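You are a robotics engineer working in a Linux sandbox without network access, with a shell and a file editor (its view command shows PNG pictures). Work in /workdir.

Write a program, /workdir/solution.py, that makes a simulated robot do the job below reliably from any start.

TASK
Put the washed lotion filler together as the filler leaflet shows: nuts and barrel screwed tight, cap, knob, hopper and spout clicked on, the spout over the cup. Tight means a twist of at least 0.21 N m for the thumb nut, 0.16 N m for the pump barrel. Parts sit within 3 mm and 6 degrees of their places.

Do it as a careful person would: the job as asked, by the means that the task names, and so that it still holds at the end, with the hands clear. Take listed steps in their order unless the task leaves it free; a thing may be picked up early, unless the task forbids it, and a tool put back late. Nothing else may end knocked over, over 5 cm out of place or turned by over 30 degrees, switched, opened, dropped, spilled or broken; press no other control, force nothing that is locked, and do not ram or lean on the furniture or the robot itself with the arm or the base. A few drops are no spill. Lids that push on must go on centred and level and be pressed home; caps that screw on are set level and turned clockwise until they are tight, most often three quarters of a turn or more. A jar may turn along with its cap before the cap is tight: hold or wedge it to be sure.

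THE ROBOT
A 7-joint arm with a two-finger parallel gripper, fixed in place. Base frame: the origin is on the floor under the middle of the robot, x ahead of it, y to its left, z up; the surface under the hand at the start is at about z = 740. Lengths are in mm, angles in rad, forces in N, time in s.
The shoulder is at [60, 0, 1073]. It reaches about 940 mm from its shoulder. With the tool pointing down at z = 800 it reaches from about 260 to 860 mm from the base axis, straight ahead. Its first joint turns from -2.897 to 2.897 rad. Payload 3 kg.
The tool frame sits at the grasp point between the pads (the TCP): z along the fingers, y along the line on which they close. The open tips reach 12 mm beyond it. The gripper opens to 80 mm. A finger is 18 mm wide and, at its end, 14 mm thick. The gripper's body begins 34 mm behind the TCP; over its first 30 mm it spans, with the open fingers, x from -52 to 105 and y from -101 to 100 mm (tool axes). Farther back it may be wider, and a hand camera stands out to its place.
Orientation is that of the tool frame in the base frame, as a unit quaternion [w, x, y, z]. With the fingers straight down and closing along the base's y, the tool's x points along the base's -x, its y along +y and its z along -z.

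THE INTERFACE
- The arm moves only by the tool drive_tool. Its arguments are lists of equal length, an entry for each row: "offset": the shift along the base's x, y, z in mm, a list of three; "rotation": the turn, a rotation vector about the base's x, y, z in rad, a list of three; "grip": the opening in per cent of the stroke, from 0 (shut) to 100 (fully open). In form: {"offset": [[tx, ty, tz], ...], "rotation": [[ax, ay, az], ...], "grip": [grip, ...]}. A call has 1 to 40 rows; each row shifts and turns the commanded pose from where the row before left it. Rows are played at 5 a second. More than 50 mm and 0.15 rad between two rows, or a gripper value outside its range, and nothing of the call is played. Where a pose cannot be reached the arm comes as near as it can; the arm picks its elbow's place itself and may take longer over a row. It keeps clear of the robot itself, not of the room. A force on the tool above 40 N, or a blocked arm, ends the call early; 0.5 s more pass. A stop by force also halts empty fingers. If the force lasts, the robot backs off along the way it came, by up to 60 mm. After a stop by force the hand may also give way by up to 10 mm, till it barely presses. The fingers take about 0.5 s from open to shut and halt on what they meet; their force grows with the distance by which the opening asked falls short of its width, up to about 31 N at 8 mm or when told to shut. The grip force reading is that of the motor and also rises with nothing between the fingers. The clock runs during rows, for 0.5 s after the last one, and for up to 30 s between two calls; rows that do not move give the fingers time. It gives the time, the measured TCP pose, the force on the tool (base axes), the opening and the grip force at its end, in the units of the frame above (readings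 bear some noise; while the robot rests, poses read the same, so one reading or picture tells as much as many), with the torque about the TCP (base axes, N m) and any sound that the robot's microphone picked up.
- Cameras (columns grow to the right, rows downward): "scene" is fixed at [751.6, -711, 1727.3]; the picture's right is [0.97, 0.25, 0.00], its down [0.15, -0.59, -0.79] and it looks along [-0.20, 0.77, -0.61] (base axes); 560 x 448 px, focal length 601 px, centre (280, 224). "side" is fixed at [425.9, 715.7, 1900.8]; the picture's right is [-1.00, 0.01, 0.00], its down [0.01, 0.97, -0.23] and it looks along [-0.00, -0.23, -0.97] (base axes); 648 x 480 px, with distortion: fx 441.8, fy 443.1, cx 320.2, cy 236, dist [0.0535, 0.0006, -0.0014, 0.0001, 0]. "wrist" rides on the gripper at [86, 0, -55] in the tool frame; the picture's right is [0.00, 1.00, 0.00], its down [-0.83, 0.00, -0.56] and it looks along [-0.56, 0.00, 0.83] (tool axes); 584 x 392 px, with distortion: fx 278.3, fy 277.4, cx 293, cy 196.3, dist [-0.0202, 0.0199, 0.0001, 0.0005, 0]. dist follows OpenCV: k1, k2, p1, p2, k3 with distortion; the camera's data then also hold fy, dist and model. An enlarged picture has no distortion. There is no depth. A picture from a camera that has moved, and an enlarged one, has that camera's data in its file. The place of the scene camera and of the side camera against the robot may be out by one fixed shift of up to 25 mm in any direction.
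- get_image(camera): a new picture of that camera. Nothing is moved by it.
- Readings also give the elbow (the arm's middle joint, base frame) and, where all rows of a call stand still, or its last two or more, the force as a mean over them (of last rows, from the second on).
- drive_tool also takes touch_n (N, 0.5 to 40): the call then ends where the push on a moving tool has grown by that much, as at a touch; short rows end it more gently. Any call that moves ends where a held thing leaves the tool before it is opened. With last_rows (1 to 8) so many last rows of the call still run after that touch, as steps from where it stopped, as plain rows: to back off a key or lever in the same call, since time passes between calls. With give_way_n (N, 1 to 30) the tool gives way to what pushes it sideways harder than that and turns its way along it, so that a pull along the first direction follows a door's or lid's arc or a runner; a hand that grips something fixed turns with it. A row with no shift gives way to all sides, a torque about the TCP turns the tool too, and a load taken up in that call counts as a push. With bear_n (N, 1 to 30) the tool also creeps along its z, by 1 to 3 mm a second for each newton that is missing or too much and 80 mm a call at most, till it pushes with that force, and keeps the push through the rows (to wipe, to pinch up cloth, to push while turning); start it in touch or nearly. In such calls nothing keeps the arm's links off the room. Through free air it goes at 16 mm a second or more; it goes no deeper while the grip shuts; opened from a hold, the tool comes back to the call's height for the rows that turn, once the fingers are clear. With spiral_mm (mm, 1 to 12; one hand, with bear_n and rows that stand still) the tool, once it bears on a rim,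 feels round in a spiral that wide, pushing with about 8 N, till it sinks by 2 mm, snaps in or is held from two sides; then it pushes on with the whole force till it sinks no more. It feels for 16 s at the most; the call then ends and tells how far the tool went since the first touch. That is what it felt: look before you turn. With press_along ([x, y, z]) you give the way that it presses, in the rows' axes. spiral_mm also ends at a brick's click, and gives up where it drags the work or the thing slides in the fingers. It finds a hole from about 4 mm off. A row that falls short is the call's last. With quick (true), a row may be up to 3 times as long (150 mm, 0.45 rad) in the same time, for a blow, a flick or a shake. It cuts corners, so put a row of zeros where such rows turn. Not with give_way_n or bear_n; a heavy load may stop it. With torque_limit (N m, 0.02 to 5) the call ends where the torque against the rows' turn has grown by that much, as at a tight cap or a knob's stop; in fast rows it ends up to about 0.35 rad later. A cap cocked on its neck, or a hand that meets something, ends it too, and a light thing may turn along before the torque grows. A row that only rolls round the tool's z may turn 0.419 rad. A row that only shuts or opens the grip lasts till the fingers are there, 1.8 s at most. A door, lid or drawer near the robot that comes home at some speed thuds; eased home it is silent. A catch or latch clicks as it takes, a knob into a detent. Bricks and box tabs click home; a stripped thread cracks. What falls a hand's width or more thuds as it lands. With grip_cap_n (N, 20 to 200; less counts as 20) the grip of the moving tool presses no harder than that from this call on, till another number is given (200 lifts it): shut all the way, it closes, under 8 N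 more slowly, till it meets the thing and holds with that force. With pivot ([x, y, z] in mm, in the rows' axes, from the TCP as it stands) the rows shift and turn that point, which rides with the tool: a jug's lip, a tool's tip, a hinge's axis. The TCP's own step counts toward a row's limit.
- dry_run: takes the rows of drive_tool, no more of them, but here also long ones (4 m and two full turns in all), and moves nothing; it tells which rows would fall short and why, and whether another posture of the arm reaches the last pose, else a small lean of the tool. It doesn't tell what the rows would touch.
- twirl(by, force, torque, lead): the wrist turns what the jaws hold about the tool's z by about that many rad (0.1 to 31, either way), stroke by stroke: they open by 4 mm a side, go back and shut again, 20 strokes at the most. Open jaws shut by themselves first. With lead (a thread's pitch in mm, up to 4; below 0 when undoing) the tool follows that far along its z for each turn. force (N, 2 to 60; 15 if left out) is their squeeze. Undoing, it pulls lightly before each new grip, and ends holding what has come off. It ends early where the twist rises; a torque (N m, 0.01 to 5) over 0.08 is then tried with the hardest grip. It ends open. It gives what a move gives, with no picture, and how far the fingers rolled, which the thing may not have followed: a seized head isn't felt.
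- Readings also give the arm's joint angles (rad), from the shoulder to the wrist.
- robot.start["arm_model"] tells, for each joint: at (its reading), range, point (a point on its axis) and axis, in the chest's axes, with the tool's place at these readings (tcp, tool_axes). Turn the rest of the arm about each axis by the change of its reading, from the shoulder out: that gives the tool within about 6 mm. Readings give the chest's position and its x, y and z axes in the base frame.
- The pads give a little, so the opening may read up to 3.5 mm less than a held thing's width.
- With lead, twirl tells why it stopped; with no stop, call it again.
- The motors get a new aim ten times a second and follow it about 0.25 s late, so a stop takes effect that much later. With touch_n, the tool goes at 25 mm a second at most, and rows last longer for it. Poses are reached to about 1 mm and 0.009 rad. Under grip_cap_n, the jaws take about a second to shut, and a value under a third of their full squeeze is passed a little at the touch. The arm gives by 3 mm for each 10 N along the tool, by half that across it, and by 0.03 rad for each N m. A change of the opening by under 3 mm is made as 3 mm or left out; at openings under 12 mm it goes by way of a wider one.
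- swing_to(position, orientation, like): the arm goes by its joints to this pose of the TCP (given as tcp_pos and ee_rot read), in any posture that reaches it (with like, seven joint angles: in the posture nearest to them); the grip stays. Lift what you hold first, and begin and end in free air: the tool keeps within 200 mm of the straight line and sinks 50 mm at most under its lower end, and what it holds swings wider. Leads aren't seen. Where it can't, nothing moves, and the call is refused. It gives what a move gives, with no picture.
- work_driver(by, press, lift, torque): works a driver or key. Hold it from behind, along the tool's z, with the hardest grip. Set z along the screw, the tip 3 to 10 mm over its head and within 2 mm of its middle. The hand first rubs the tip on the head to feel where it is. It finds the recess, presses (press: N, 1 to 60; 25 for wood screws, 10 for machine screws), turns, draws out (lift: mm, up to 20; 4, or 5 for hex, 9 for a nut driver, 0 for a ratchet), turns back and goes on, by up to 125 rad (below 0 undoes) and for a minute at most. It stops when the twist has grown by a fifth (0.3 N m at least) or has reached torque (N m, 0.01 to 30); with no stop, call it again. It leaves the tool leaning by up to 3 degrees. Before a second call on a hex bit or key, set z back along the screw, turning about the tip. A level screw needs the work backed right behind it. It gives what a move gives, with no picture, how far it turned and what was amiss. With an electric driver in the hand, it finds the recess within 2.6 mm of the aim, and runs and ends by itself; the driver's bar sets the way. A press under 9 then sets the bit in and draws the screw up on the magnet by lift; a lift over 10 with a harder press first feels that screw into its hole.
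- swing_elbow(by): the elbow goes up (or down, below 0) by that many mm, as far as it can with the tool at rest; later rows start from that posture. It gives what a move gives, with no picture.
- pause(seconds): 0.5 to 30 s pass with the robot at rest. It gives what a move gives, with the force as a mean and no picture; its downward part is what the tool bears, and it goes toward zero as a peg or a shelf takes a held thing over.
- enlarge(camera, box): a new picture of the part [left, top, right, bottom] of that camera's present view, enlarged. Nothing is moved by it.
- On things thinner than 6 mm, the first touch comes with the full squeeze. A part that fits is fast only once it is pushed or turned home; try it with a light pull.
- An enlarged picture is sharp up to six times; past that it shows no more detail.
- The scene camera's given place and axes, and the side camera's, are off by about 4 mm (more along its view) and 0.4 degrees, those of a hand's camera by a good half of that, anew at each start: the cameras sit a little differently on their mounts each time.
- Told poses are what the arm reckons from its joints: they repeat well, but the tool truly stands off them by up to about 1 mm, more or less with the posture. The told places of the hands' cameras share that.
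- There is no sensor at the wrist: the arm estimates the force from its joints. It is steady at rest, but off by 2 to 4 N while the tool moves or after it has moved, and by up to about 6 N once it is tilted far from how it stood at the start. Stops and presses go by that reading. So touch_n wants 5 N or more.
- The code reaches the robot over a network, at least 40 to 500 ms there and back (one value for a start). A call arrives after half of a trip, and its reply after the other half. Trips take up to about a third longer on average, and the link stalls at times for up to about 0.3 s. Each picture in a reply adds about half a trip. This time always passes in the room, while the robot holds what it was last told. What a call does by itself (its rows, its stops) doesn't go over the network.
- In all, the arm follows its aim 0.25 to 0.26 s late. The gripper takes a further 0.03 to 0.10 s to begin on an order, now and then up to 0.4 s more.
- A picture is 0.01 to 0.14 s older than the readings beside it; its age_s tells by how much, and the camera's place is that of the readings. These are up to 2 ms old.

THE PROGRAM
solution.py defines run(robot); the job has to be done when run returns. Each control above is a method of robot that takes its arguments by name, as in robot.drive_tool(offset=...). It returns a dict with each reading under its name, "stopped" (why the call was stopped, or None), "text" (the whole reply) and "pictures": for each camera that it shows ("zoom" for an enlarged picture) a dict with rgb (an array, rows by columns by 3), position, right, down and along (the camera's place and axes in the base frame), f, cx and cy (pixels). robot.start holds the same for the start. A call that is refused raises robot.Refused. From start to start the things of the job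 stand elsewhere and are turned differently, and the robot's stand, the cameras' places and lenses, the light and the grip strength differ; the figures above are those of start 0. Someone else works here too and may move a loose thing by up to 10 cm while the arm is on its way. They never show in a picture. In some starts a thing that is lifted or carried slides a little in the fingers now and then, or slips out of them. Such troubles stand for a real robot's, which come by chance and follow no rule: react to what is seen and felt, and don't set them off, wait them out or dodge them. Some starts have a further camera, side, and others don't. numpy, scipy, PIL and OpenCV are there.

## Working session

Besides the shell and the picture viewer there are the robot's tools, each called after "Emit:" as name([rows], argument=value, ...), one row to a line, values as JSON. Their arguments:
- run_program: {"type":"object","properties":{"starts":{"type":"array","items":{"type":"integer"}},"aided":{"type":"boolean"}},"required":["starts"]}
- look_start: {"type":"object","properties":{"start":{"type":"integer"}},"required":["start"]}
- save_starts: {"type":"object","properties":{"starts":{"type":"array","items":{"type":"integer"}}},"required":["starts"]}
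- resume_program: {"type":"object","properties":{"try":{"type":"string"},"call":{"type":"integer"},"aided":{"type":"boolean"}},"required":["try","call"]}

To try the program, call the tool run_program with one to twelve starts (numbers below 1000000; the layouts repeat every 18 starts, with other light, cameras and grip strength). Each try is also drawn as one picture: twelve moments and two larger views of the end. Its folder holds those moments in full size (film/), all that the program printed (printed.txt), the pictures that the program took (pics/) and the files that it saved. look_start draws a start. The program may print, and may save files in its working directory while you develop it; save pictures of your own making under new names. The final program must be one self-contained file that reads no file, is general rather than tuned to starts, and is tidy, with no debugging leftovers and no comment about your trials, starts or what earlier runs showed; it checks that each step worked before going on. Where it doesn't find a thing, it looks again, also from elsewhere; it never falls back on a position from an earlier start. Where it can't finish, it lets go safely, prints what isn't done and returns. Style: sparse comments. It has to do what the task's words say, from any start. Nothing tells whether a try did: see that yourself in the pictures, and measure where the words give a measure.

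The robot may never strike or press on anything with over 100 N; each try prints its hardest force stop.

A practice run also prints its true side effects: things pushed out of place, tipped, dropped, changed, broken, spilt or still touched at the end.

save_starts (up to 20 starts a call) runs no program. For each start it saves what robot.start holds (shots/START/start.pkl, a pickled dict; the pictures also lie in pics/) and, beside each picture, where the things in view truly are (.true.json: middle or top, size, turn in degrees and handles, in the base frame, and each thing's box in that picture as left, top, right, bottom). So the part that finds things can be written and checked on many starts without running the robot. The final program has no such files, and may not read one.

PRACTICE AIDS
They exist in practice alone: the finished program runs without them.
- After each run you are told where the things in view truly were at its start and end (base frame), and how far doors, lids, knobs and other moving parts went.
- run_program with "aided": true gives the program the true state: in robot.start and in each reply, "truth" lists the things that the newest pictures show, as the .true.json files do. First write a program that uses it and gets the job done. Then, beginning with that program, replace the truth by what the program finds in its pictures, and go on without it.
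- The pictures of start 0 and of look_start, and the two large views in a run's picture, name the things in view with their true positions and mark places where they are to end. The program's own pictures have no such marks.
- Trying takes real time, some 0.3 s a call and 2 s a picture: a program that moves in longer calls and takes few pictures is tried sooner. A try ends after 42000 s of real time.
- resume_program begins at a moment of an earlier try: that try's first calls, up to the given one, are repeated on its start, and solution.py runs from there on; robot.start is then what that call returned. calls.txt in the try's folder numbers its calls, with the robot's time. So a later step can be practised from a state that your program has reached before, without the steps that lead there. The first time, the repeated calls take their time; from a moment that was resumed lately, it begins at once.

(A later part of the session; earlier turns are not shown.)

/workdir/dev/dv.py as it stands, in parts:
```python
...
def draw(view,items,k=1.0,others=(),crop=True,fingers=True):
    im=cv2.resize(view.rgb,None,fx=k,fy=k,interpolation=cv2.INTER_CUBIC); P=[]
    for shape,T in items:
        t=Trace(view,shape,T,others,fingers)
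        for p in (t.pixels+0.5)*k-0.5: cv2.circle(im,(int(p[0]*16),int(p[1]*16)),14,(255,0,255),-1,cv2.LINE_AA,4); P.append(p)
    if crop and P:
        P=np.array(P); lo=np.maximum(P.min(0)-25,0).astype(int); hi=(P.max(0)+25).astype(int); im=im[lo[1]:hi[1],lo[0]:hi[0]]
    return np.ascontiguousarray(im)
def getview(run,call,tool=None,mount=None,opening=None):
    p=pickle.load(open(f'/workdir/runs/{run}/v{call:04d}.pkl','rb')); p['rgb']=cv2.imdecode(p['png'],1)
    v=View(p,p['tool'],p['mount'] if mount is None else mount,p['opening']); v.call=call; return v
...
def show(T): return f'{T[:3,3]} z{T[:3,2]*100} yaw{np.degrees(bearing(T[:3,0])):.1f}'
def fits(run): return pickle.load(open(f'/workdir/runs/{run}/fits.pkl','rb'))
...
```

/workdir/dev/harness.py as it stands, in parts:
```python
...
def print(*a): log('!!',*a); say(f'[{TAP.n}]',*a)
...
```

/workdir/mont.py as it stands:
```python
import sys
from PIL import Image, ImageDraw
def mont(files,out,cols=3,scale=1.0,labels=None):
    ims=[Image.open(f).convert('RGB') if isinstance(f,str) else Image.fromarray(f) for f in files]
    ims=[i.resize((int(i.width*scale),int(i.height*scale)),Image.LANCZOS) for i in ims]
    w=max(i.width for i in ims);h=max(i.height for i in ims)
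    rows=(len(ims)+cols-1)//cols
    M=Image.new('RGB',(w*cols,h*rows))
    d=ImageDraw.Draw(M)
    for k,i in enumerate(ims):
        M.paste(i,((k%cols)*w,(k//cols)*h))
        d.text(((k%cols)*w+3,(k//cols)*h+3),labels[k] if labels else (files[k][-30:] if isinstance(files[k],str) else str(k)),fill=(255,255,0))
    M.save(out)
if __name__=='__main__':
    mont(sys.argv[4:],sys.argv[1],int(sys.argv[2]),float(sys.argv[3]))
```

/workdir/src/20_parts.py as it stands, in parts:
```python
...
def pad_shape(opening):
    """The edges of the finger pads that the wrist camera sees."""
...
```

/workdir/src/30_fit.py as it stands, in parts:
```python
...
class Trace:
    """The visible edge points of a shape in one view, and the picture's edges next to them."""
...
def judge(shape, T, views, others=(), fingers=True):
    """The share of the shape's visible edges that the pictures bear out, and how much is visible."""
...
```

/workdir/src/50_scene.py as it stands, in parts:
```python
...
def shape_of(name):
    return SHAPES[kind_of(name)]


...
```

```bash
cd /workdir; W=175 python3 dev/brief.py 043_start129 043_start130 043_start132 043_start126 | cut -c1-200 | grep -v "survey: stray \[\] " | head -90
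```

```text
##### 043_start129 layout 3
 33 block: plan block merit 0.12 seat [0., 0., 22.], 0.0, [4.5, 12.0], [0.12]
 152 gasket: sink gap 1.67 off [0.7 0.15] [1.5 0.9 2.3]
 182 cover: FORCE limit at 60 N drive_tool {'touch_n': 7} | ft_force: 
 370 barrel: plan barrel merit 0.10 via None [37.22 622.4 763.56]  yaw-90.0 [-6., 0., 78.], 1.57, [12.0, 12.0], [0.35, 0.32]
 399 barrel: sight barrel [38.54 632.87 761.54] z[99.99 -0.08 1.04] yaw21.0 moved [1.6 9.03 -0.98] score 0.96 seen 1.00
 419 barrel: target cover [-18. -34. 20.] [32. -105. 50.] moved [-3.03 0.47 -0.2 ] yaw -42.84 score 0.78 seen 0.58
 449 barrel: confirm barrel [0.28 0.24 -1.77] [0.04 0.01 -0. ] score 0.51 seen 0.87
 544 knob: sight knob [621.33 133.54 745. ] z[0. 0. 100.] yaw10.3 moved [0. 0. 0.04] score 0.00 seen 1.00
 544 knob: !! knob: the knob is not where it was
 572 knob: survey: stray ['knob'] missing [] knob [618.22 214.37 744.95] z[0. 0. 100.] yaw-168.6
 658 spout: plan spout merit 0.04 via None [624.9 118.44 756.87]  yaw180.0 [6.86, -18.61, 62.1 ], 1.57, [12.0, 12.0], [0.22, 0.21, 0.11]
 662 spout: sight spout [772.49 179.5 753.19] z[31.86 94.79 0. ] yaw161.4 moved [1.78 0.3 0.6 ] score 0.63 seen 0.94
 664 spout: sight spout [772.78 179.45 752.33] z[31.77 94.82 0. ] yaw161.5 moved [0.28 -0.05 -0.86] score 0.63 seen 0.84
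 664 spout: !! spout: the spout is not where it was
 702 spout: plan spout merit 0.04 via None [624.9 118.44 756.87]  yaw180.0 [6.86, -18.61, 62.1 ], 1.57, [12.0, 12.0], [0.26, 0.23, 0.12]
 707 spout: sight spout [772.68 179.33 751.92] z[31.9 94.77 0. ] yaw161.4 moved [-0.09 -0.28 0.83] score 0.64 seen 0.83
 713 spout: !! spout: the fingers met something beside the spout
 749 spout: plan spout merit 0.04 via None [482.22 227.69 756.87]  yaw30.0 [6.86, -18.61, 62.1 ], 1.57, [12.0, 12.0], [0.24, 0.22, 0.1]
 760 spout: !! spout: the fingers met something beside the spout
 797 spout: plan spout merit 0.04 via None [515.9 169.91 756.87]  yaw120.0 [7.96, 0.8 , 19.01], 1.57, [12.0, 12.0], [0.25, 0.22, 0.15]
 817 spout: plan spout merit 0.05 via cover [468.17 462.88 796.04]  yaw-12.7 [5.82, 0.58, 24.46], 0.82, [12.0, 12.0], [0.12, 0.15]
 836 spout: target cover [-30. -23. 50.] [30. 23. 50.] moved [-1.95 0.91 -0.92] yaw -42.63 score 0.27 seen 0.27
 836 spout: !! spout: the cover is not where it was
 889 spout: plan spout merit 0.06 via cover [467.99 462.63 795.73]  yaw-12.8 [4.36, 0.44, 23.09], 0.82, [12.0, 12.0], [0.18, 0.15]
 909 spout: target cover [30. 24. 50.] [-30. -24. 50.] moved [-1.23 1.13 -0.64] yaw -42.39 score 0.27 seen 0.27
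 909 spout: !! spout: the cover is not where it was
 964 spout: plan spout merit 0.06 via cover [467.76 462.25 795.44]  yaw-12.9 [4.36, 0.44, 23.09], 0.82, [12.0, 12.0], [0.2, 0.12]
 983 spout: target cover [-30. -23. 50.] [30. 23. 50.] moved [0.84 -2. -0.25] yaw -42.58 score 0.25 seen 0.25
 983 spout: !! spout: the cover is not where it was
 1033 spout: plan spout merit 0.06 via cover [468.12 462.89 795.61]  yaw-12.7 [4.36, 0.44, 23.09], 0.82, [12.0, 12.0], [0.22, 0.11]
 1053 spout: target cover [30. 24. 50.] [-30. -24. 50.] moved [-0.88 -2.39 0.72] yaw -42.67 score 0.26 seen 0.27
 1053 spout: !! spout: the cover is not where it was
 1103 spout: plan spout merit 0.05 via cover [467.9 462.57 795.69]  yaw-12.9 [4.36, 0.44, 23.09], 0.82, [12.0, 12.0], [0.11, 0.14]
 1123 spout: target cover [30. 23. 50.] [-30. -23. 50.] moved [0.39 -2.41 -0.56] yaw -42.41 score 0.24 seen 0.25
 1123 spout: !! spout: the cover is not where it was
 1175 spout: plan spout merit 0.05 via cover [467.87 462.47 795.4 ]  yaw-12.8 [4.36, 0.44, 23.09], 0.82, [12.0, 12.0], [0.15, 0.11]
 1194 spout: target cover [30. 23. 50.] [-30. -23. 50.] moved [1.2 -2.56 1.54] yaw -42.72 score 0.26 seen 0.26
 1194 spout: !! spout: the cover is not where it was
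 1247 spout: plan spout merit 0.05 via cover [468.01 462.71 795.9 ]  yaw-12.8 [4.36, 0.44, 23.09], 0.82, [12.0, 12.0], [0.16, 0.11]
 1267 spout: target cover [30. 23. 50.] [-30. -23. 50.] moved [-1.92 1.08 -0.81] yaw -42.55 score 0.27 seen 0.27
 1267 spout: !! spout: the cover is not where it was
 1267 spout: !! Stopped: gave up on the spout. Not done: spout, hopper, lid.
    nut 1:38rad nut 2:38rad barrel:12rad cap:19 knob:16 | end 1281 calls 3478 s, cpu 639
##### 043_start130 layout 4
 33 block: plan block merit 0.13 seat [0., 0., 28.], 0.0, [12.0, 12.0], [0.13]
 45 block: in hand block [0.04 -0.01 2.29] [-0. 0.08 -0.06] score 0.98 seen 0.50
 379 barrel: plan barrel merit 0.10 via None [46.96 602.63 763.97]  yaw-90.0 [-5.77, 0. , 60.35], 1.85, [12.0, 12.0], [0.36, 0.32]
 605 cup: in hand cup [-0.09 -0.01 4.81] [0.1 0.07 -0. ] score 0.89 seen 0.85
 613 spout: plan spout merit 0.04 via None [485. 140.67 757.11]  yaw-150.0 [-5.97, 0.6 , 19. ], 1.57, [12.0, 12.0], [0.86, 0.19, 0.07]
 617 spout: sight spout [734.64 156.23 751.98] z[-73.71 -67.02 8.69] yaw-96.9 moved [1.24 -1.18 -4.96] score 0.83 seen 1.00
 624 spout: !! spout: the fingers met something beside the spout
 662 spout: plan spout merit 0.03 via None [71.77 646.81 757.14]  yaw90.0 [-5.32, 0.53, 21.72], 1.1, [12.0, 12.0], [0.54, 0.19, 0.07]
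 672 spout: !! spout: the fingers shut to 27 mm on the spout
 709 spout: plan spout merit 0.04 via None [526.88 155.36 757.11]  yaw90.0 [-5.32, 0.53, 21.72], 1.1, [12.0, 12.0], [0.43, 0.19, 0.29, 0.21]
 720 spout: !! spout: the fingers shut to 27 mm on the spout
 757 spout: plan spout merit 0.04 via None [526.88 155.36 757.11]  yaw90.0 [-5.32, 0.53, 21.72], 1.1, [12.0, 12.0], [0.33, 0.2, 0.29, 0.21]
 767 spout: !! spout: the fingers shut to 27 mm on the spout
 804 spout: plan spout merit 0.04 via None [509.86 231.92 757.11]  yaw30.0 [-6.86, -30.61, 62.1 ], 1.57, [12.0, 12.0], [0.25, 0.23, 0.29, 0.21]
 829 spout: plan spout merit 0.04 via cover [444.57 447.35 796.86]  yaw96.9 [-4.86, 0.49, 22.49], 0.95, [12.0, 12.0], [0.16, 0.29, 0.21]
 856 spout: plan spout merit 0.08 via cover [445.72 447.64 797.12]  yaw6.9 [-0. , -31.4 , 59.16], 0.2, [12.0, 12.0], [0.29, 0.21]
 881 spout: plan spout merit 0.16 seat [4.36, -0.44, 23.09], 0.82, [12.0, 12.0], [0.16]
    nut 1:38rad nut 2:38rad barrel:12rad cap:13 knob:12 spout:21 hopper:12 lid:13(no) | end 1005 calls 2394 s, cpu 242
##### 043_start132 layout 6
 55 block: sink gap 35.24 off [-0.25 0.63] [1.3 -1.9 -2.4]
 56 block: sink gap 35.34 off [-0.25 0.63] [1.6 -2.1 -2.8]
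 319 barrel: plan barrel merit 0.00 seat None
 319 barrel: plan hopper merit 1.00 via None [456.05 513.2 745.12]  yaw0.0 [0., 0., 102.], 0.0, [12.0, 12.0], [1.0]
 341 barrel: plan barrel merit 0.11 via None [531.42 -131.47 763.98]  yaw150.0 [-6., 0., 62.], 1.57, [12.0, 12.0], [0.41, 0.33]
 368 barrel: sight barrel [532.75 -131.97 763.42] z[-46.6 -88.48 -0. ] yaw152.2 moved [0.89 -0.39 -0.41] score 0.25 seen 0.96
 368 barrel: !! barrel: the barrel is not where it was
 394 barrel: survey: stray ['barrel'] missing [] barrel [541.23 -136.26 763.73] z[-49.79 -86.73 0. ] yaw150.1
 602 spout: plan spout merit 0.04 via cover [529.43 269.56 795.86]  yaw-172.8 [-4.86, 0.49, 22.49], 0.95, [12.0, 12.0], [0.15, 0.34, 0.17]
 633 spout: plan spout merit 0.08 seat [0. , -49.4 , 59.16], 0.2, [12.0, 12.0], [0.08]
 683 spout: confirm spout [-0.87 1. -0.5 ] [-0.03 -0.46 -6.22] score 0.62 seen 0.85
 683 spout: confirm spout [0.19 -0.27 -0.19] [0.69 -0.55 -6.98] score 0.66 seen 0.85
 683 spout: !! spout: the spout is not home
 717 spout: confirm spout [0.84 -0.72 1.46] [1.51 -1.13 -7.68] score 0.52 seen 0.97
 717 spout: confirm spout [0.28 -0.2 2.09] [0.75 -0.9 0.29] score 0.48 seen 0.98
 717 spout: plan spout merit 0.17 seat [3.56, 2.56, 23.09], 0.82, [12.0, 12.0], [0.17]
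 729 spout: HEARD  pop
    nut 1:38rad nut 2:38rad barrel:12rad cap:17 knob:15 spout:20 spout:20 hopper:13 lid:14(no) | end 837 calls 1893 s, cpu 127
##### 043_start126 layout 0
 31 : doubtful barrel 0.70 [646.75 292.83 744.99] z[0. 0. 100.] yaw11.3 | 0.66 [646.62 292.97 839.94] z[-0. 0. -100.] yaw-42.2 | 0.31 [424.23 261.71 745. ] z[0. 0. 100.] yaw135.1 |
 572 spout: plan spout merit 0.04 via None [512.34 132.26 757.18]  yaw120.0 [-5.97, 0.6 , 19. ], 1.57, [12.0, 12.0], [0.88, 0.2, 0.3, 0.18]
 597 spout: plan spout merit 0.04 via cover [427.81 440.95 796.18]  yaw104.2 [-4.36, 0.44, 23.09], 0.82, [12.0, 12.0], [0.18, 0.3, 0.18]
 599 spout: sight spout [511.74 130.57 757.17] z[85.03 51.99 -8.14] yaw-147.0 moved [-0.83 -1.77 0.42] score 0.39 seen 0.95
 599 spout: !! spout: the spout is not where it was
 632 spout: plan spout merit 0.05 via cover [426.38 441.66 795.96]  yaw104.2 [-4.36, 0.44, 23.09], 0.82, [12.0, 12.0], [0.19, 0.31, 0.18]
 660 spout: plan spout merit 0.08 via cover [428.1 441. 796.44]  yaw-15.8 [-0. , -31.4 , 59.16], 0.2, [12.0, 12.0], [0.3, 0.2]
```

```bash
cd /workdir && export OMP_NUM_THREADS=1 && cat > /tmp/a.py <<'E'
exec(open('/workdir/dev/dv.py').read())
import re
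def near(run,w):
    cs=[int(re.findall(r'v(\d+)',f)[0]) for f in sorted(glob.glob(f'/workdir/runs/{run}/v0*.pkl'))]
    return min(cs,key=lambda c:abs(c-w))
ims=[];lab=[]
for run,w in (('043_start129',834),('043_start129',836),('043_start129',449),('043_start129',664),('043_start130',617),('043_start130',667)):
    c=near(run,w); F=[f for f in fits(run) if any(v[0]==c for v in f[3])]; f=F[-1]; v=getview(run,c)
    ims.append(draw(v,[(shape_of(f[1]),f[2])],1.0,crop=False)); lab.append(f'{run[-3:]} {c} {f[1]}')
mont(ims,'/tmp/f.png',3,0.9,lab)
E
python3 /tmp/a.py; awk -F'[][ ]+' '$2>=168 && $2<=190' runs/043_start129/log.txt | grep -v "travel" | cut -c1-220
```

```text
[168 330s]   gripped cover 27.7 33.2 off [-0.42 -0.29 -0.99] [ 0.84 -0.98  0.18]
[170 332s]   in hand cover [-0.1  -0.06 -0.3 ] [-0.15  0.16 -0.38] score 0.89 seen 0.57
[175 344s]   target base [-72.  -2.  20.] [-2. 72. 20.] moved [ 2.3  -0.69  0.5 ] yaw -42.84 score 0.83 seen 0.38
[177 346s]   in hand cover [ 0.02  0.04 -0.02] [ 0.06 -0.02 -0.05] score 0.90 seen 0.57
[178 348s]   trim [-0.13  0.1   0.  ] [-1.48  1.38  7.85]
[179 350s]   trim [0.07 0.6  0.  ] [-0.11  0.1  -2.18]
[180 352s]   trim [-0.73  0.4   0.  ] [ 4.5  -4.21 -0.32]
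[182 356s]    > drive_tool {'touch_n': 7} | ft_force: [3.8, 2.2, -3.4] opening: 27.7 stopped in row 6: the force on the tool passed its limit at 60 N (the readings are from after the stop); the commanded pose is now the 
[182 356s]   sink gap -0.98 off [0.06 0.31] [ 3.8  2.2 -3.4]
[186 362s]   confirm cover [ 0.84 -0.08 -0.5 ] [0.07 0.17 0.12] score 0.83 seen 0.78
[186 362s]    truth cover [433.0, 505.0, 796.0] [783.0, 809.0] yaw -42.0 tilt 0 
[186 362s] == mark nut 1 cpu 36
[189 369s] plan nut 1 merit 0.99 seat (array([ 0.,  0., 15.]), 0.0, [12.0, 12.0], [0.99])
```

View /tmp/f.png

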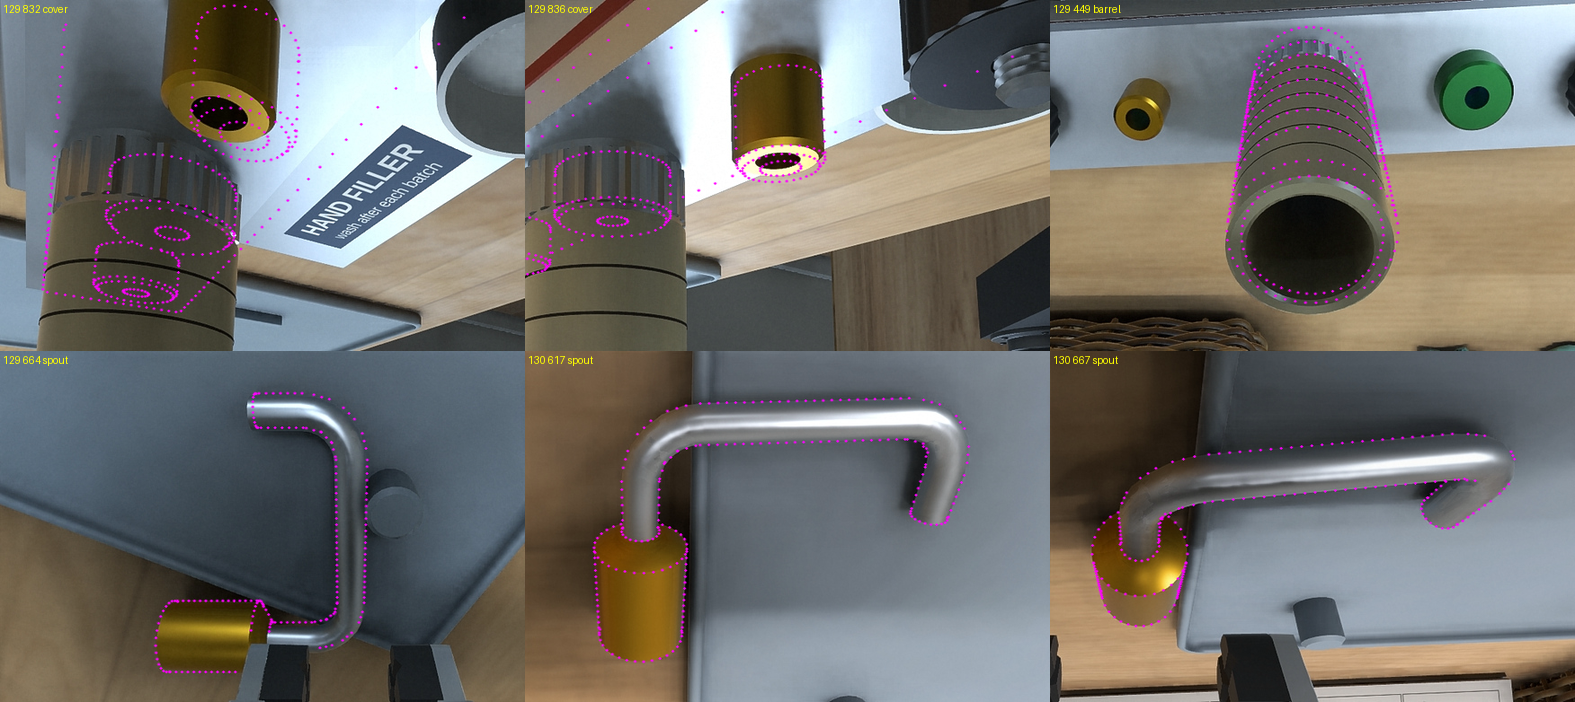

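```bash
cd /workdir && export OMP_NUM_THREADS=1 && for d in runs/043_start1*; do echo -n "$(basename $d) "; grep calibrated $d/log.txt | cut -d']' -f2- | tr '\n' ' '; grep "target" $d/log.txt | python3 -c "
import sys,re,numpy as np
v=[[float(x) for x in re.findall(r'-?\d+\.?\d*',l.split('moved')[1])] for l in sys.stdin]; v=np.array(v)[1:]; print('target moves rms',np.sqrt((v[:,:2]**2).sum(1).mean()).round(2),'score',np.median(v[:,4]))"; done
cat > /tmp/a.py <<'E'
exec(open('/workdir/dev/dv.py').read())
ims=[];lab=[]
for run in ('043_start129','043_start136'):
  for c in (3,5,7):
    v=getview(run,c); m=getview(run,11).mount; v=getview(run,c,mount=m)
    im=cv2.resize(v.rgb,None,fx=1.0,fy=1.0); im=(255*(im/255.)**0.6).astype(np.uint8); t=Trace(v,pad_shape(v.opening),v.tool,fingers=False)
    for p in t.pixels[::2]: cv2.circle(im,(int(p[0]*16),int(p[1]*16)),10,(255,0,255),-1,cv2.LINE_AA,4)
    ims.append(im); lab.append(f'{run[-3:]} {c} {v.opening} {judge(pad_shape(v.opening),v.tool,[v],fingers=False).score:.2f}')
mont(ims,'/tmp/f.png',3,0.95,lab)
E
python3 /tmp/a.py
```

```text
043_start126  calibrated [-0.46  1.76  1.71] 0.96 target moves rms 0.9 score 0.88
043_start127  calibrated [ 0.52  0.84 -2.85] 0.97 target moves rms 0.85 score 0.92
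043_start128  calibrated [2.49 1.51 2.36] 0.95 target moves rms 0.97 score 0.86
043_start129  calibrated [-1.06  0.74 -0.45] 0.97 target moves rms 2.16 score 0.83
043_start130  calibrated [-0.44  1.12  4.09] 0.98 target moves rms 1.04 score 0.91
043_start131  calibrated [0.13 1.79 0.04] 0.98 target moves rms 1.16 score 0.895
043_start132  calibrated [1.05 1.73 0.33] 0.98 target moves rms 1.04 score 0.9
043_start133  calibrated [-1.67  1.09  5.29] 0.98 target moves rms 1.16 score 0.89
043_start134  calibrated [-0.59  1.16 -1.9 ] 0.98 target moves rms 0.9 score 0.79
043_start135  calibrated [1.12 2.22 2.88] 0.97 target moves rms 1.26 score 0.935
043_start136  calibrated [ 0.9  -0.95  2.55] 0.98 target moves rms 0.89 score 0.86
043_start137  calibrated [-2.53 -0.81 -0.17] 0.99 target moves rms 1.02 score 0.895
```

View /tmp/f.png

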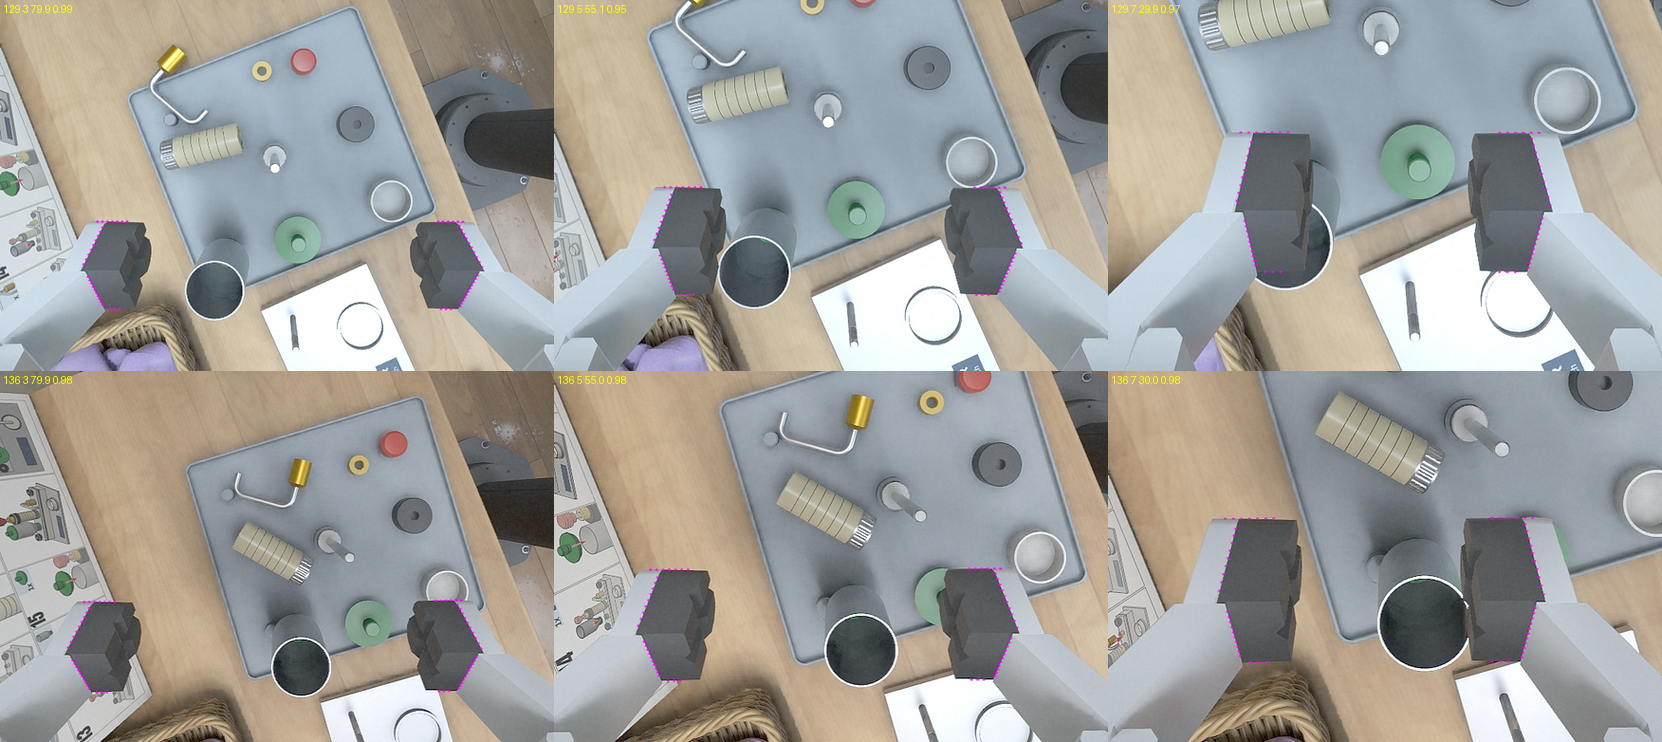

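```bash
cd /workdir && export OMP_NUM_THREADS=1 && grep "target\|confirm\|  base\|truth cover\|truth barrel\|truth knob" runs/043_start129/log.txt | cut -c1-150 | head -62; cat > /tmp/a.py <<'E'
exec(open('/workdir/dev/dv.py').read())
run='043_start129'
for f in fits(run):
    if f[1] in('cover','base','barrel') and f[0]=='fit' and 180<f[3][0][0]<920: print(f[3][0][0],f[1],show(f[2]))
E
python3 /tmp/a.py
```

```text
[52 112s]   target base [   4. -110.   50.] [110.   4.  50.] moved [0.07 0.78 0.04] yaw -42.98 score 0.82 seen 0.36
[63 132s]   confirm block [ 0.29  0.15 -0.75] [-0.15 -0.07 -0.  ] score 0.98 seen 0.74
[82 169s]   target block [26. 28. 20.] [-72.  -3.  20.] moved [ 1.01  0.96 -0.67] yaw -42.98 score 0.96 seen 0.16
[95 191s]   confirm valve 1 [-0.3   0.07  0.31] [-0.04 -0.03 -0.  ] score 0.82 seen 0.36
[114 229s]   target block [-1. 38. 20.] [-49. -53.  20.] moved [-0.9  -0.38 -0.31] yaw -42.98 score 0.93 seen 0.21
[127 250s]   confirm valve 2 [0.13 0.05 0.21] [-0.02  0.01  0.  ] score 0.92 seen 0.35
[146 287s]   target base [  2. -72.  20.] [72.  2. 20.] moved [ 0.06 -0.06 -0.8 ] yaw -42.86 score 0.87 seen 0.42
[157 307s]   confirm gasket [-0.04  0.38 -0.44] [-0.18  0.    0.02] score 0.96 seen 0.64
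[175 344s]   target base [-72.  -2.  20.] [-2. 72. 20.] moved [ 2.3  -0.69  0.5 ] yaw -42.84 score 0.83 seen 0.38
[186 362s]   confirm cover [ 0.84 -0.08 -0.5 ] [0.07 0.17 0.12] score 0.83 seen 0.78
[186 362s]    truth cover [433.0, 505.0, 796.0] [783.0, 809.0] yaw -42.0 tilt 0 
[204 397s]   target base [49. 53. 20.] [-53.  49.  20.] moved [-1.86  1.   -0.2 ] yaw -42.84 score 0.90 seen 0.10
[213 410s]   confirm nut 1 [ 0.02 -0.36 -0.05] [ 0.03 -0.05  0.  ] score 0.90 seen 1.00
[263 686s]   confirm nut 1 [ 1.07 -1.36 -0.1 ] [ 0.17 -0.06  0.  ] score 0.86 seen 0.80
[282 725s]   target base [49. 53. 20.] [   4. -110.   20.] moved [ 2.52  0.61 -0.8 ] yaw -42.84 score 0.88 seen 0.09
[292 740s]   confirm nut 2 [-0.5  -0.08  0.69] [ 0.02 -0.04  0.  ] score 0.85 seen 1.00
[370 1130s]   confirm nut 2 [ 0.14 -0.56  0.48] [-0.01 -0.04  0.  ] score 0.82 seen 0.78
[419 1236s]   target cover [-18. -34.  20.] [  32. -105.   50.] moved [-3.03  0.47 -0.2 ] yaw -42.84 score 0.78 seen 0.58
[430 1253s]   confirm barrel [-0.59  0.29 -0.43] [-0.3 -0.1  0. ] score 0.88 seen 1.00
[430 1253s]    truth barrel [433.0, 505.0, 847.0] [799.0, 894.0] yaw -81.0 tilt 0 
[449 1350s]   confirm barrel [ 1.16  1.34 -1.43] [-0.29 -0.02 -0.  ] score 0.89 seen 0.87
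[449 1350s]    truth barrel [433.0, 505.0, 841.0] [793.0, 888.0] yaw -78.0 tilt 0 
[449 1350s]   base 0.28 -> 0.91 [ 0.15 -1.72 -0.1 ] 0.07
[449 1350s]   confirm barrel [ 0.28  0.24 -1.77] [ 0.04  0.01 -0.  ] score 0.51 seen 0.87
[449 1350s]    truth barrel [433.0, 505.0, 841.0] [793.0, 888.0] yaw -78.0 tilt 0 
[464 1377s]   target barrel [ 28. -26.  20.] [-72.  -3.  20.] moved [ 2.78  1.52 -0.84] yaw -42.78 score 0.87 seen 0.65
[473 1394s]   confirm piston [0.13 0.22 0.63] [-0.17  0.02 -0.  ] score 0.89 seen 0.37
[488 1423s]   target piston [-37.   8.  20.] [ 70. -16.  20.] moved [-0.19  0.15  0.58] yaw -42.78 score 0.93 seen 0.37
[496 1437s]   confirm cap [-0.58 -0.73  0.77] [-0.02 -0.05 -0.  ] score 0.87 seen 0.71
[515 1467s]   confirm cap [ 0.06  0.21 -0.32] [-0.09  0.02 -0.  ] score 0.86 seen 0.68
[531 1500s]   target piston [ 0.  0. 20.] [  33. -105.   20.] moved [ 1.63 -0.98 -0.07] yaw -42.78 score 0.86 seen 0.33
[541 1517s]   confirm collar [-0.35 -0.3  -0.07] [-0.03 -0.07 -0.  ] score 0.99 seen 0.61
[572 1568s]   base 0.66 -> 0.79 [-0.66 -1.55 -0.04] -0.12
[579 1593s]    truth knob [620.0, 216.0, 758.0] [745.0, 772.0] yaw 32.0 tilt 0 
[587 1621s]    truth knob [620.0, 216.0, 758.0] [745.0, 772.0] yaw 32.0 tilt 0 
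[605 1662s]   target piston [ 0.  0. 20.] [-97.  51.  20.] moved [-0.14  1.9  -0.33] yaw -42.89 score 0.86 seen 0.30
[626 1694s]   confirm knob [ 0.   -0.28 -0.5 ] [ 0.02  0.02 -0.  ] score 0.89 seen 1.00
[626 1694s]    truth knob [433.0, 504.0, 939.0] [926.0, 953.0] yaw 28.0 tilt 0 
[645 1730s]   target base [-64.  34.  20.] [ 64. -34.  50.] moved [1.43 1.67 1.07] yaw -42.89 score 0.82 seen 0.28
[658 1752s]   confirm cup [ 0.1   0.94 -0.99] [-0.22 -0.02  0.  ] score 0.92 seen 1.00
[692 1814s]   base 0.57 -> 0.74 [-0.01 -1.75 -0.09] 0.21
[740 1940s]   base 0.75 -> 0.75 [-0.08 -0.45 -0.15] -0.30
[787 2067s]   base 0.78 -> 0.79 [-0.12 -0.51 -0.15] -0.29
[836 2210s]   base 0.31 -> 0.72 [ 0.97 -1.36 -0.16] 0.06
[836 2210s]   target cover [-30. -23.  50.] [30. 23. 50.] moved [-1.95  0.91 -0.92] yaw -42.63 score 0.27 seen 0.27
[872 2278s]   base 0.62 -> 0.75 [-1.03  1.22 -0.15] -0.22
[909 2415s]   base 0.29 -> 0.73 [ 1.15 -1.39 -0.17] 0.46
[909 2415s]   target cover [30. 24. 50.] [-30. -24.  50.] moved [-1.23  1.13 -0.64] yaw -42.39 score 0.27 seen 0.27
[947 2489s]   base 0.63 -> 0.81 [-1.1   1.06 -0.13] -0.56
[983 2625s]   base 0.26 -> 0.71 [ 0.92 -1.06  0.25] 0.37
[983 2625s]   target cover [-30. -23.  50.] [30. 23. 50.] moved [ 0.84 -2.   -0.25] yaw -42.58 score 0.25 seen 0.25
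[1018 2692s]   base 0.60 -> 0.79 [-0.96  1.58 -0.08] -0.16
[1053 2826s]   base 0.24 -> 0.70 [ 0.65 -1.45  0.25] 0.06
[1053 2826s]   target cover [30. 24. 50.] [-30. -24.  50.] moved [-0.88 -2.39  0.72] yaw -42.67 score 0.26 seen 0.27
[1088 2893s]   base 0.65 -> 0.77 [-0.67  1.2  -0.17] -0.21
[1123 3024s]   base 0.30 -> 0.70 [ 0.86 -1.47 -0.18] 0.47
[1123 3024s]   target cover [30. 23. 50.] [-30. -23.  50.] moved [ 0.39 -2.41 -0.56] yaw -42.41 score 0.24 seen 0.25
[1160 3097s]   base 0.61 -> 0.79 [-0.77  1.32 -0.11] -0.41
[1194 3230s]   base 0.25 -> 0.69 [ 1.07 -0.89  0.63] 0.09
[1194 3230s]   target cover [30. 23. 50.] [-30. -23.  50.] moved [ 1.2  -2.56  1.54] yaw -42.72 score 0.26 seen 0.26
[1230 3300s]   base 0.64 -> 0.76 [-1.13  1.16 -0.14] -0.09
[1267 3439s]   base 0.30 -> 0.73 [ 1.11 -1.3  -0.1 ] 0.26
186 cover [434.63 502.96 782.26] z[  0.13  -0.29 100.  ] yaw-42.7
202 base [405.01 475.27 739.46] z[  0.   0. 100.] yaw-42.8
280 base [407.53 475.88 738.67] z[  0.   0. 100.] yaw-42.8
374 barrel [733.13 307.52 763.  ] z[-80.42 -59.43   0.  ] yaw126.5
374 barrel [734.04 308.54 762.52] z[-80.28 -59.62  -0.  ] yaw126.6
399 barrel [ 38.54 632.87 761.54] z[99.99 -0.08  1.04] yaw21.0
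406 barrel [ 38.4  633.02 762.14] z[100.   -0.1   0. ] yaw89.9
406 barrel [ 38.54 633.02 762.19] z[100.    -0.09   0.  ] yaw89.9
417 cover [431.6  503.43 782.57] z[  0.   0. 100.] yaw-42.8
430 barrel [431.37 504.05 798.53] z[  0.22   0.5  100.  ] yaw-42.8
449 barrel [433.36 503.62 791.54] z[  0.32   0.39 100.  ] yaw-42.8
449 barrel [430.88 502.08 791.1 ] z[ -0.04  -0.05 100.  ] yaw-42.8
462 barrel [433.66 503.6  792.03] z[  0.   0. 100.] yaw-42.8
641 base [406.37 475.5  739.61] z[  0.   0. 100.] yaw-42.9
832 cover [425.78 501.08 781.42] z[  0.   0. 100.] yaw-42.6
905 cover [426.44 501.16 781.4 ] z[  0.   0. 100.] yaw-42.4
```

```bash
cd /workdir && wc -l src/*.py && cat src/80_job.py
```

```text
   106 src/00_head.py
   155 src/10_shape.py
   132 src/20_parts.py
   204 src/30_fit.py
   111 src/35_find.py
   233 src/40_arm.py
   195 src/50_scene.py
   360 src/60_plan.py
   411 src/70_work.py
   188 src/80_job.py
  2095 total
# ---------------------------------------------------------------- the job

class Step:
    """A step of the leaflet. A thread is its pitch and the twist to reach; a push, the height and opening to press at."""

    def __init__(self, name, target, offset, rise, rest=0.0, fall=False, thread=None, push=None, click=False):
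        self.name, self.thread, self.push, self.click = name, thread, push, click
        self.seat = Site(pose(offset), target, rise, rest, fall, press=bool(push) and not fall)
        self.loose = rest if thread else 0.0


STEPS = [
    Step("block", "base", (0, ROW_Y, PLATE), 65),
    Step("valve 1", "block", (-PORT_X, 0, 12), 16),
    Step("valve 2", "block", (PORT_X, 0, 12), 16),
    Step("gasket", "base", (0, ROW_Y, 39), 37, 7, fall=True),
    Step("cover", "base", (0, ROW_Y, 43.1), 33),
    Step("nut 1", "base", (-STUD_X, ROW_Y, 53.4), 22, 7.2, thread=(1.25, 0.3)),
    Step("nut 2", "base", (STUD_X, ROW_Y, 53.4), 22, 7.2, thread=(1.25, 0.3)),
    Step("barrel", "cover", (0, 0, 10.4), 12.5, 6, thread=(3.0, 0.25)),
    Step("piston", "barrel", (0, 0, 11.6), 84),
    Step("cap", "piston", (0, 0, 71), 64, 16, fall=True, push=(18, 16), click=True),
    Step("collar", "piston", (0, 0, 89), 46),
    Step("knob", "piston", (0, 0, 120.8), 14.5, 1.2, push=(27, 0), click=True),
    Step("cup", "base", (*RING, PLATE), 6),
    Step("spout", "cover", (PORT_X, 0, 10.4), 16.5, 1.3, push=(33, 12), click=True),
    Step("hopper", "cover", (-PORT_X, 0, 10.4), 12.5, 1.3, push=(110, 44), click=True),
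    Step("lid", "hopper", (0, 0, 103), 7.5, push=(30, 0)),
]
# Each new survey looks from places that are shifted by so many degrees.
SHIFTS = (0, 6, -6, 3, -3, 0, 5, -5, 2)


class Job(Worker):
    clicks_due = 0

    def get_ready(self):
        self.calibrate()
        for shift in SHIFTS[:3]:
            self.survey(shift)
            missing = [name for name in PARTS if name not in self.scene.places]
            if not missing:
                return self.scene.furnish()
        raise Failed(f"not to be seen: {', '.join(missing)}")

    def carry(self, name, first, site, last):
        """Take a part to a site and leave it in the fingers there; tells False if it has to be planned anew."""
        if not self.take(name, first):
            return False
        self.move([shifted(self.arm.aim, EZ * 35)], 40.0)
        self.set_down(site, last)
        return True

    def make_room(self, name, sites):
        """Put aside one loose part that is in the hand's way at one of the sites; tells whether there was one."""
        movable = [step.name for step in STEPS if step.name in self.scene.places and step.name not in self.scene.built]
        for site in sites:
            for other in self.planner.obstacles(name, site, [part for part in movable if part not in STRIPS]):
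                merit, move = self.planner.next_move(other, None)
                if merit > 0.02:
                    if self.carry(other, *move):
                        self.let_go()
                    return True
        return False

    def bring(self, step):
        """Take the part to its seat, by way of other places where it needs a new hold."""
        name, arm = step.name, self.arm
        for _ in range(9):
            if name not in self.scene.places:
                raise Failed(f"the {name} is not to be seen")
            if arm.astray > 15:
                self.stand_clear()
            merit, move = self.planner.next_move(name, step.seat)
            if merit < 0.04 and self.make_room(name, [Site(self.scene.places[name]), step.seat]):
                continue
            if merit < 0.08 and name in STRIPS and self.drag_near(name):
                continue
            if not move:
                raise Failed(f"there is no hold on the {name}")
            if self.carry(name, *move):
                _, site, grasp = move
                if site is not step.seat:
                    self.let_go()
                    if site.to_go < np.inf:
                        self.examine(name, [shape_of(name).rested(self.scene.places[name], TRAY)])
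                    continue
                if site.press and grasp.hold.can_press and (arm.clicks < self.clicks_due or not step.click):
                    self.press(27 if step.click else 12)
                return self.let_go()
        raise Failed(f"the {name} cannot be brought to its seat")

    def sits(self, step, height=0.0, views=None):
        """Whether the part is seen to sit at that height over its seat."""
        name, scene, shape = step.name, self.scene, shape_of(step.name)
        views = views or [self.picture(apply(step.seat.at(scene, height), shape.skin))]
        droop, most = (0.05, 0.12) if name == "spout" else (0.04, (0.05, 0.022)) if name in STRIPS else (0.01, 0.08)
        for doubtful in (False, True):
            if doubtful:
                scene.follow_base(views)
            seat = step.seat.at(scene, height)
            fit = fit_shape(shape, seat, views, (1, 1, 2, droop, droop, 0.03), scene.others(name, *FIXTURES), centre=seat[:3, 3])
            off = inv(seat) @ fit.T
            turn = rotvec(off[:3, :3])
            log('  confirm', name, off[:3, 3], np.degrees(turn), f'score {fit.score:.2f} seen {fit.seen:.2f}'); record('fit', name, fit.T, views); tell(kind_of(name))  #dev
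            miss = np.linalg.norm(off[:3, 3])
            if fit.score > 0.5 and miss < (3.5 if doubtful else 2.2) and np.linalg.norm(turn[:2] / most) < 1 and abs(turn[2]) < 0.065:
                scene.places[name] = pose([*fit.T[:2, 3], seat[2, 3]], seat[:3, :3])
                return True
        return False

    def click_home(self, step, pops):
        """Press the part until it clicks; after a pop, also the earlier ones that may have come loose."""
        for done in [step, step] + STEPS[:STEPS.index(step)][::-1]:
            if done.push and self.arm.clicks < self.clicks_due and (done is step or self.arm.pops > pops):
                self.push_home(done.name, done.seat, *done.push)

    def install(self, step):
        name, seat, scene, pops = step.name, step.seat, self.scene, self.arm.pops
        if name not in scene.built:
            self.bring(step)
            if not self.sits(step, step.loose):
                raise Failed(f"the {name} does not sit in its place")
            scene.built.append(name)
        if step.thread:
            self.screw_tight(name, seat, *step.thread)
        elif self.arm.clicks < self.clicks_due:
            self.click_home(step, pops)
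        else:
            return
        if not self.sits(step) or (step.click and self.arm.clicks < self.clicks_due):
            if step.click:
                scene.built.remove(name)
            raise Failed(f"the {name} is not home")

    def recover(self, step, shift):
        """Put down what is in the fingers, look the table over again, and see how the parts in doubt lie."""
        name, scene = step.name, self.scene
        self.arm.unload()
        if self.holding():
            self.put_back()
        self.stand_clear()
        leads = self.survey(shift)
        own = leads.pop(name, [scene.places.get(name)])
        for other, poses in leads.items():
            if other not in ("base", *FIXTURES):
                self.examine(other, poses)
        if name not in scene.built:
            seat, last = step.seat.at(scene, step.loose), scene.last.get(name, *own[:1])
            seats = [seat] if np.linalg.norm((last - seat)[:2, 3]) < 100 else []
            views = self.examine(name, own[:1] + seats + own[1:3] + [shape_of(name).rested(last, scene.floor(last[:3, 3]))])
            if views and np.linalg.norm((scene.places[name] - seat)[:3, 3]) < 4 and self.sits(step, step.loose, views):
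                scene.built.append(name)

    def carry_out(self, step):
        self.clicks_due = self.arm.clicks + step.click
        for shift in (None, *SHIFTS):
            try:
                if shift is not None:
                    self.recover(step, shift)
                return self.install(step)
            except TROUBLES as why:
                print(f"{step.name}: {why}")
                if not isinstance(why, Failed): log('!! ERROR', traceback.format_exc())  #dev
                if ONCE: raise  #dev
        raise Failed(f"gave up on the {step.name}")

    def withdraw(self):
        """End with the fingers empty and clear of everything."""
        self.arm.unload()
        for action in (self.put_back, self.put_down_here):
            with contextlib.suppress(*TROUBLES):
                if self.holding():
                    action()
        with contextlib.suppress(*TROUBLES):
            self.stand_clear()


def run(robot):
    job, left = Job(robot), list(STEPS)
    try:
        job.get_ready()
        while left:
            job.carry_out(left[0])
            left.pop(0)
    except TROUBLES as why:
        print(f"Stopped: {why}. Not done: {', '.join(step.name for step in left)}.")
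    job.withdraw()
```

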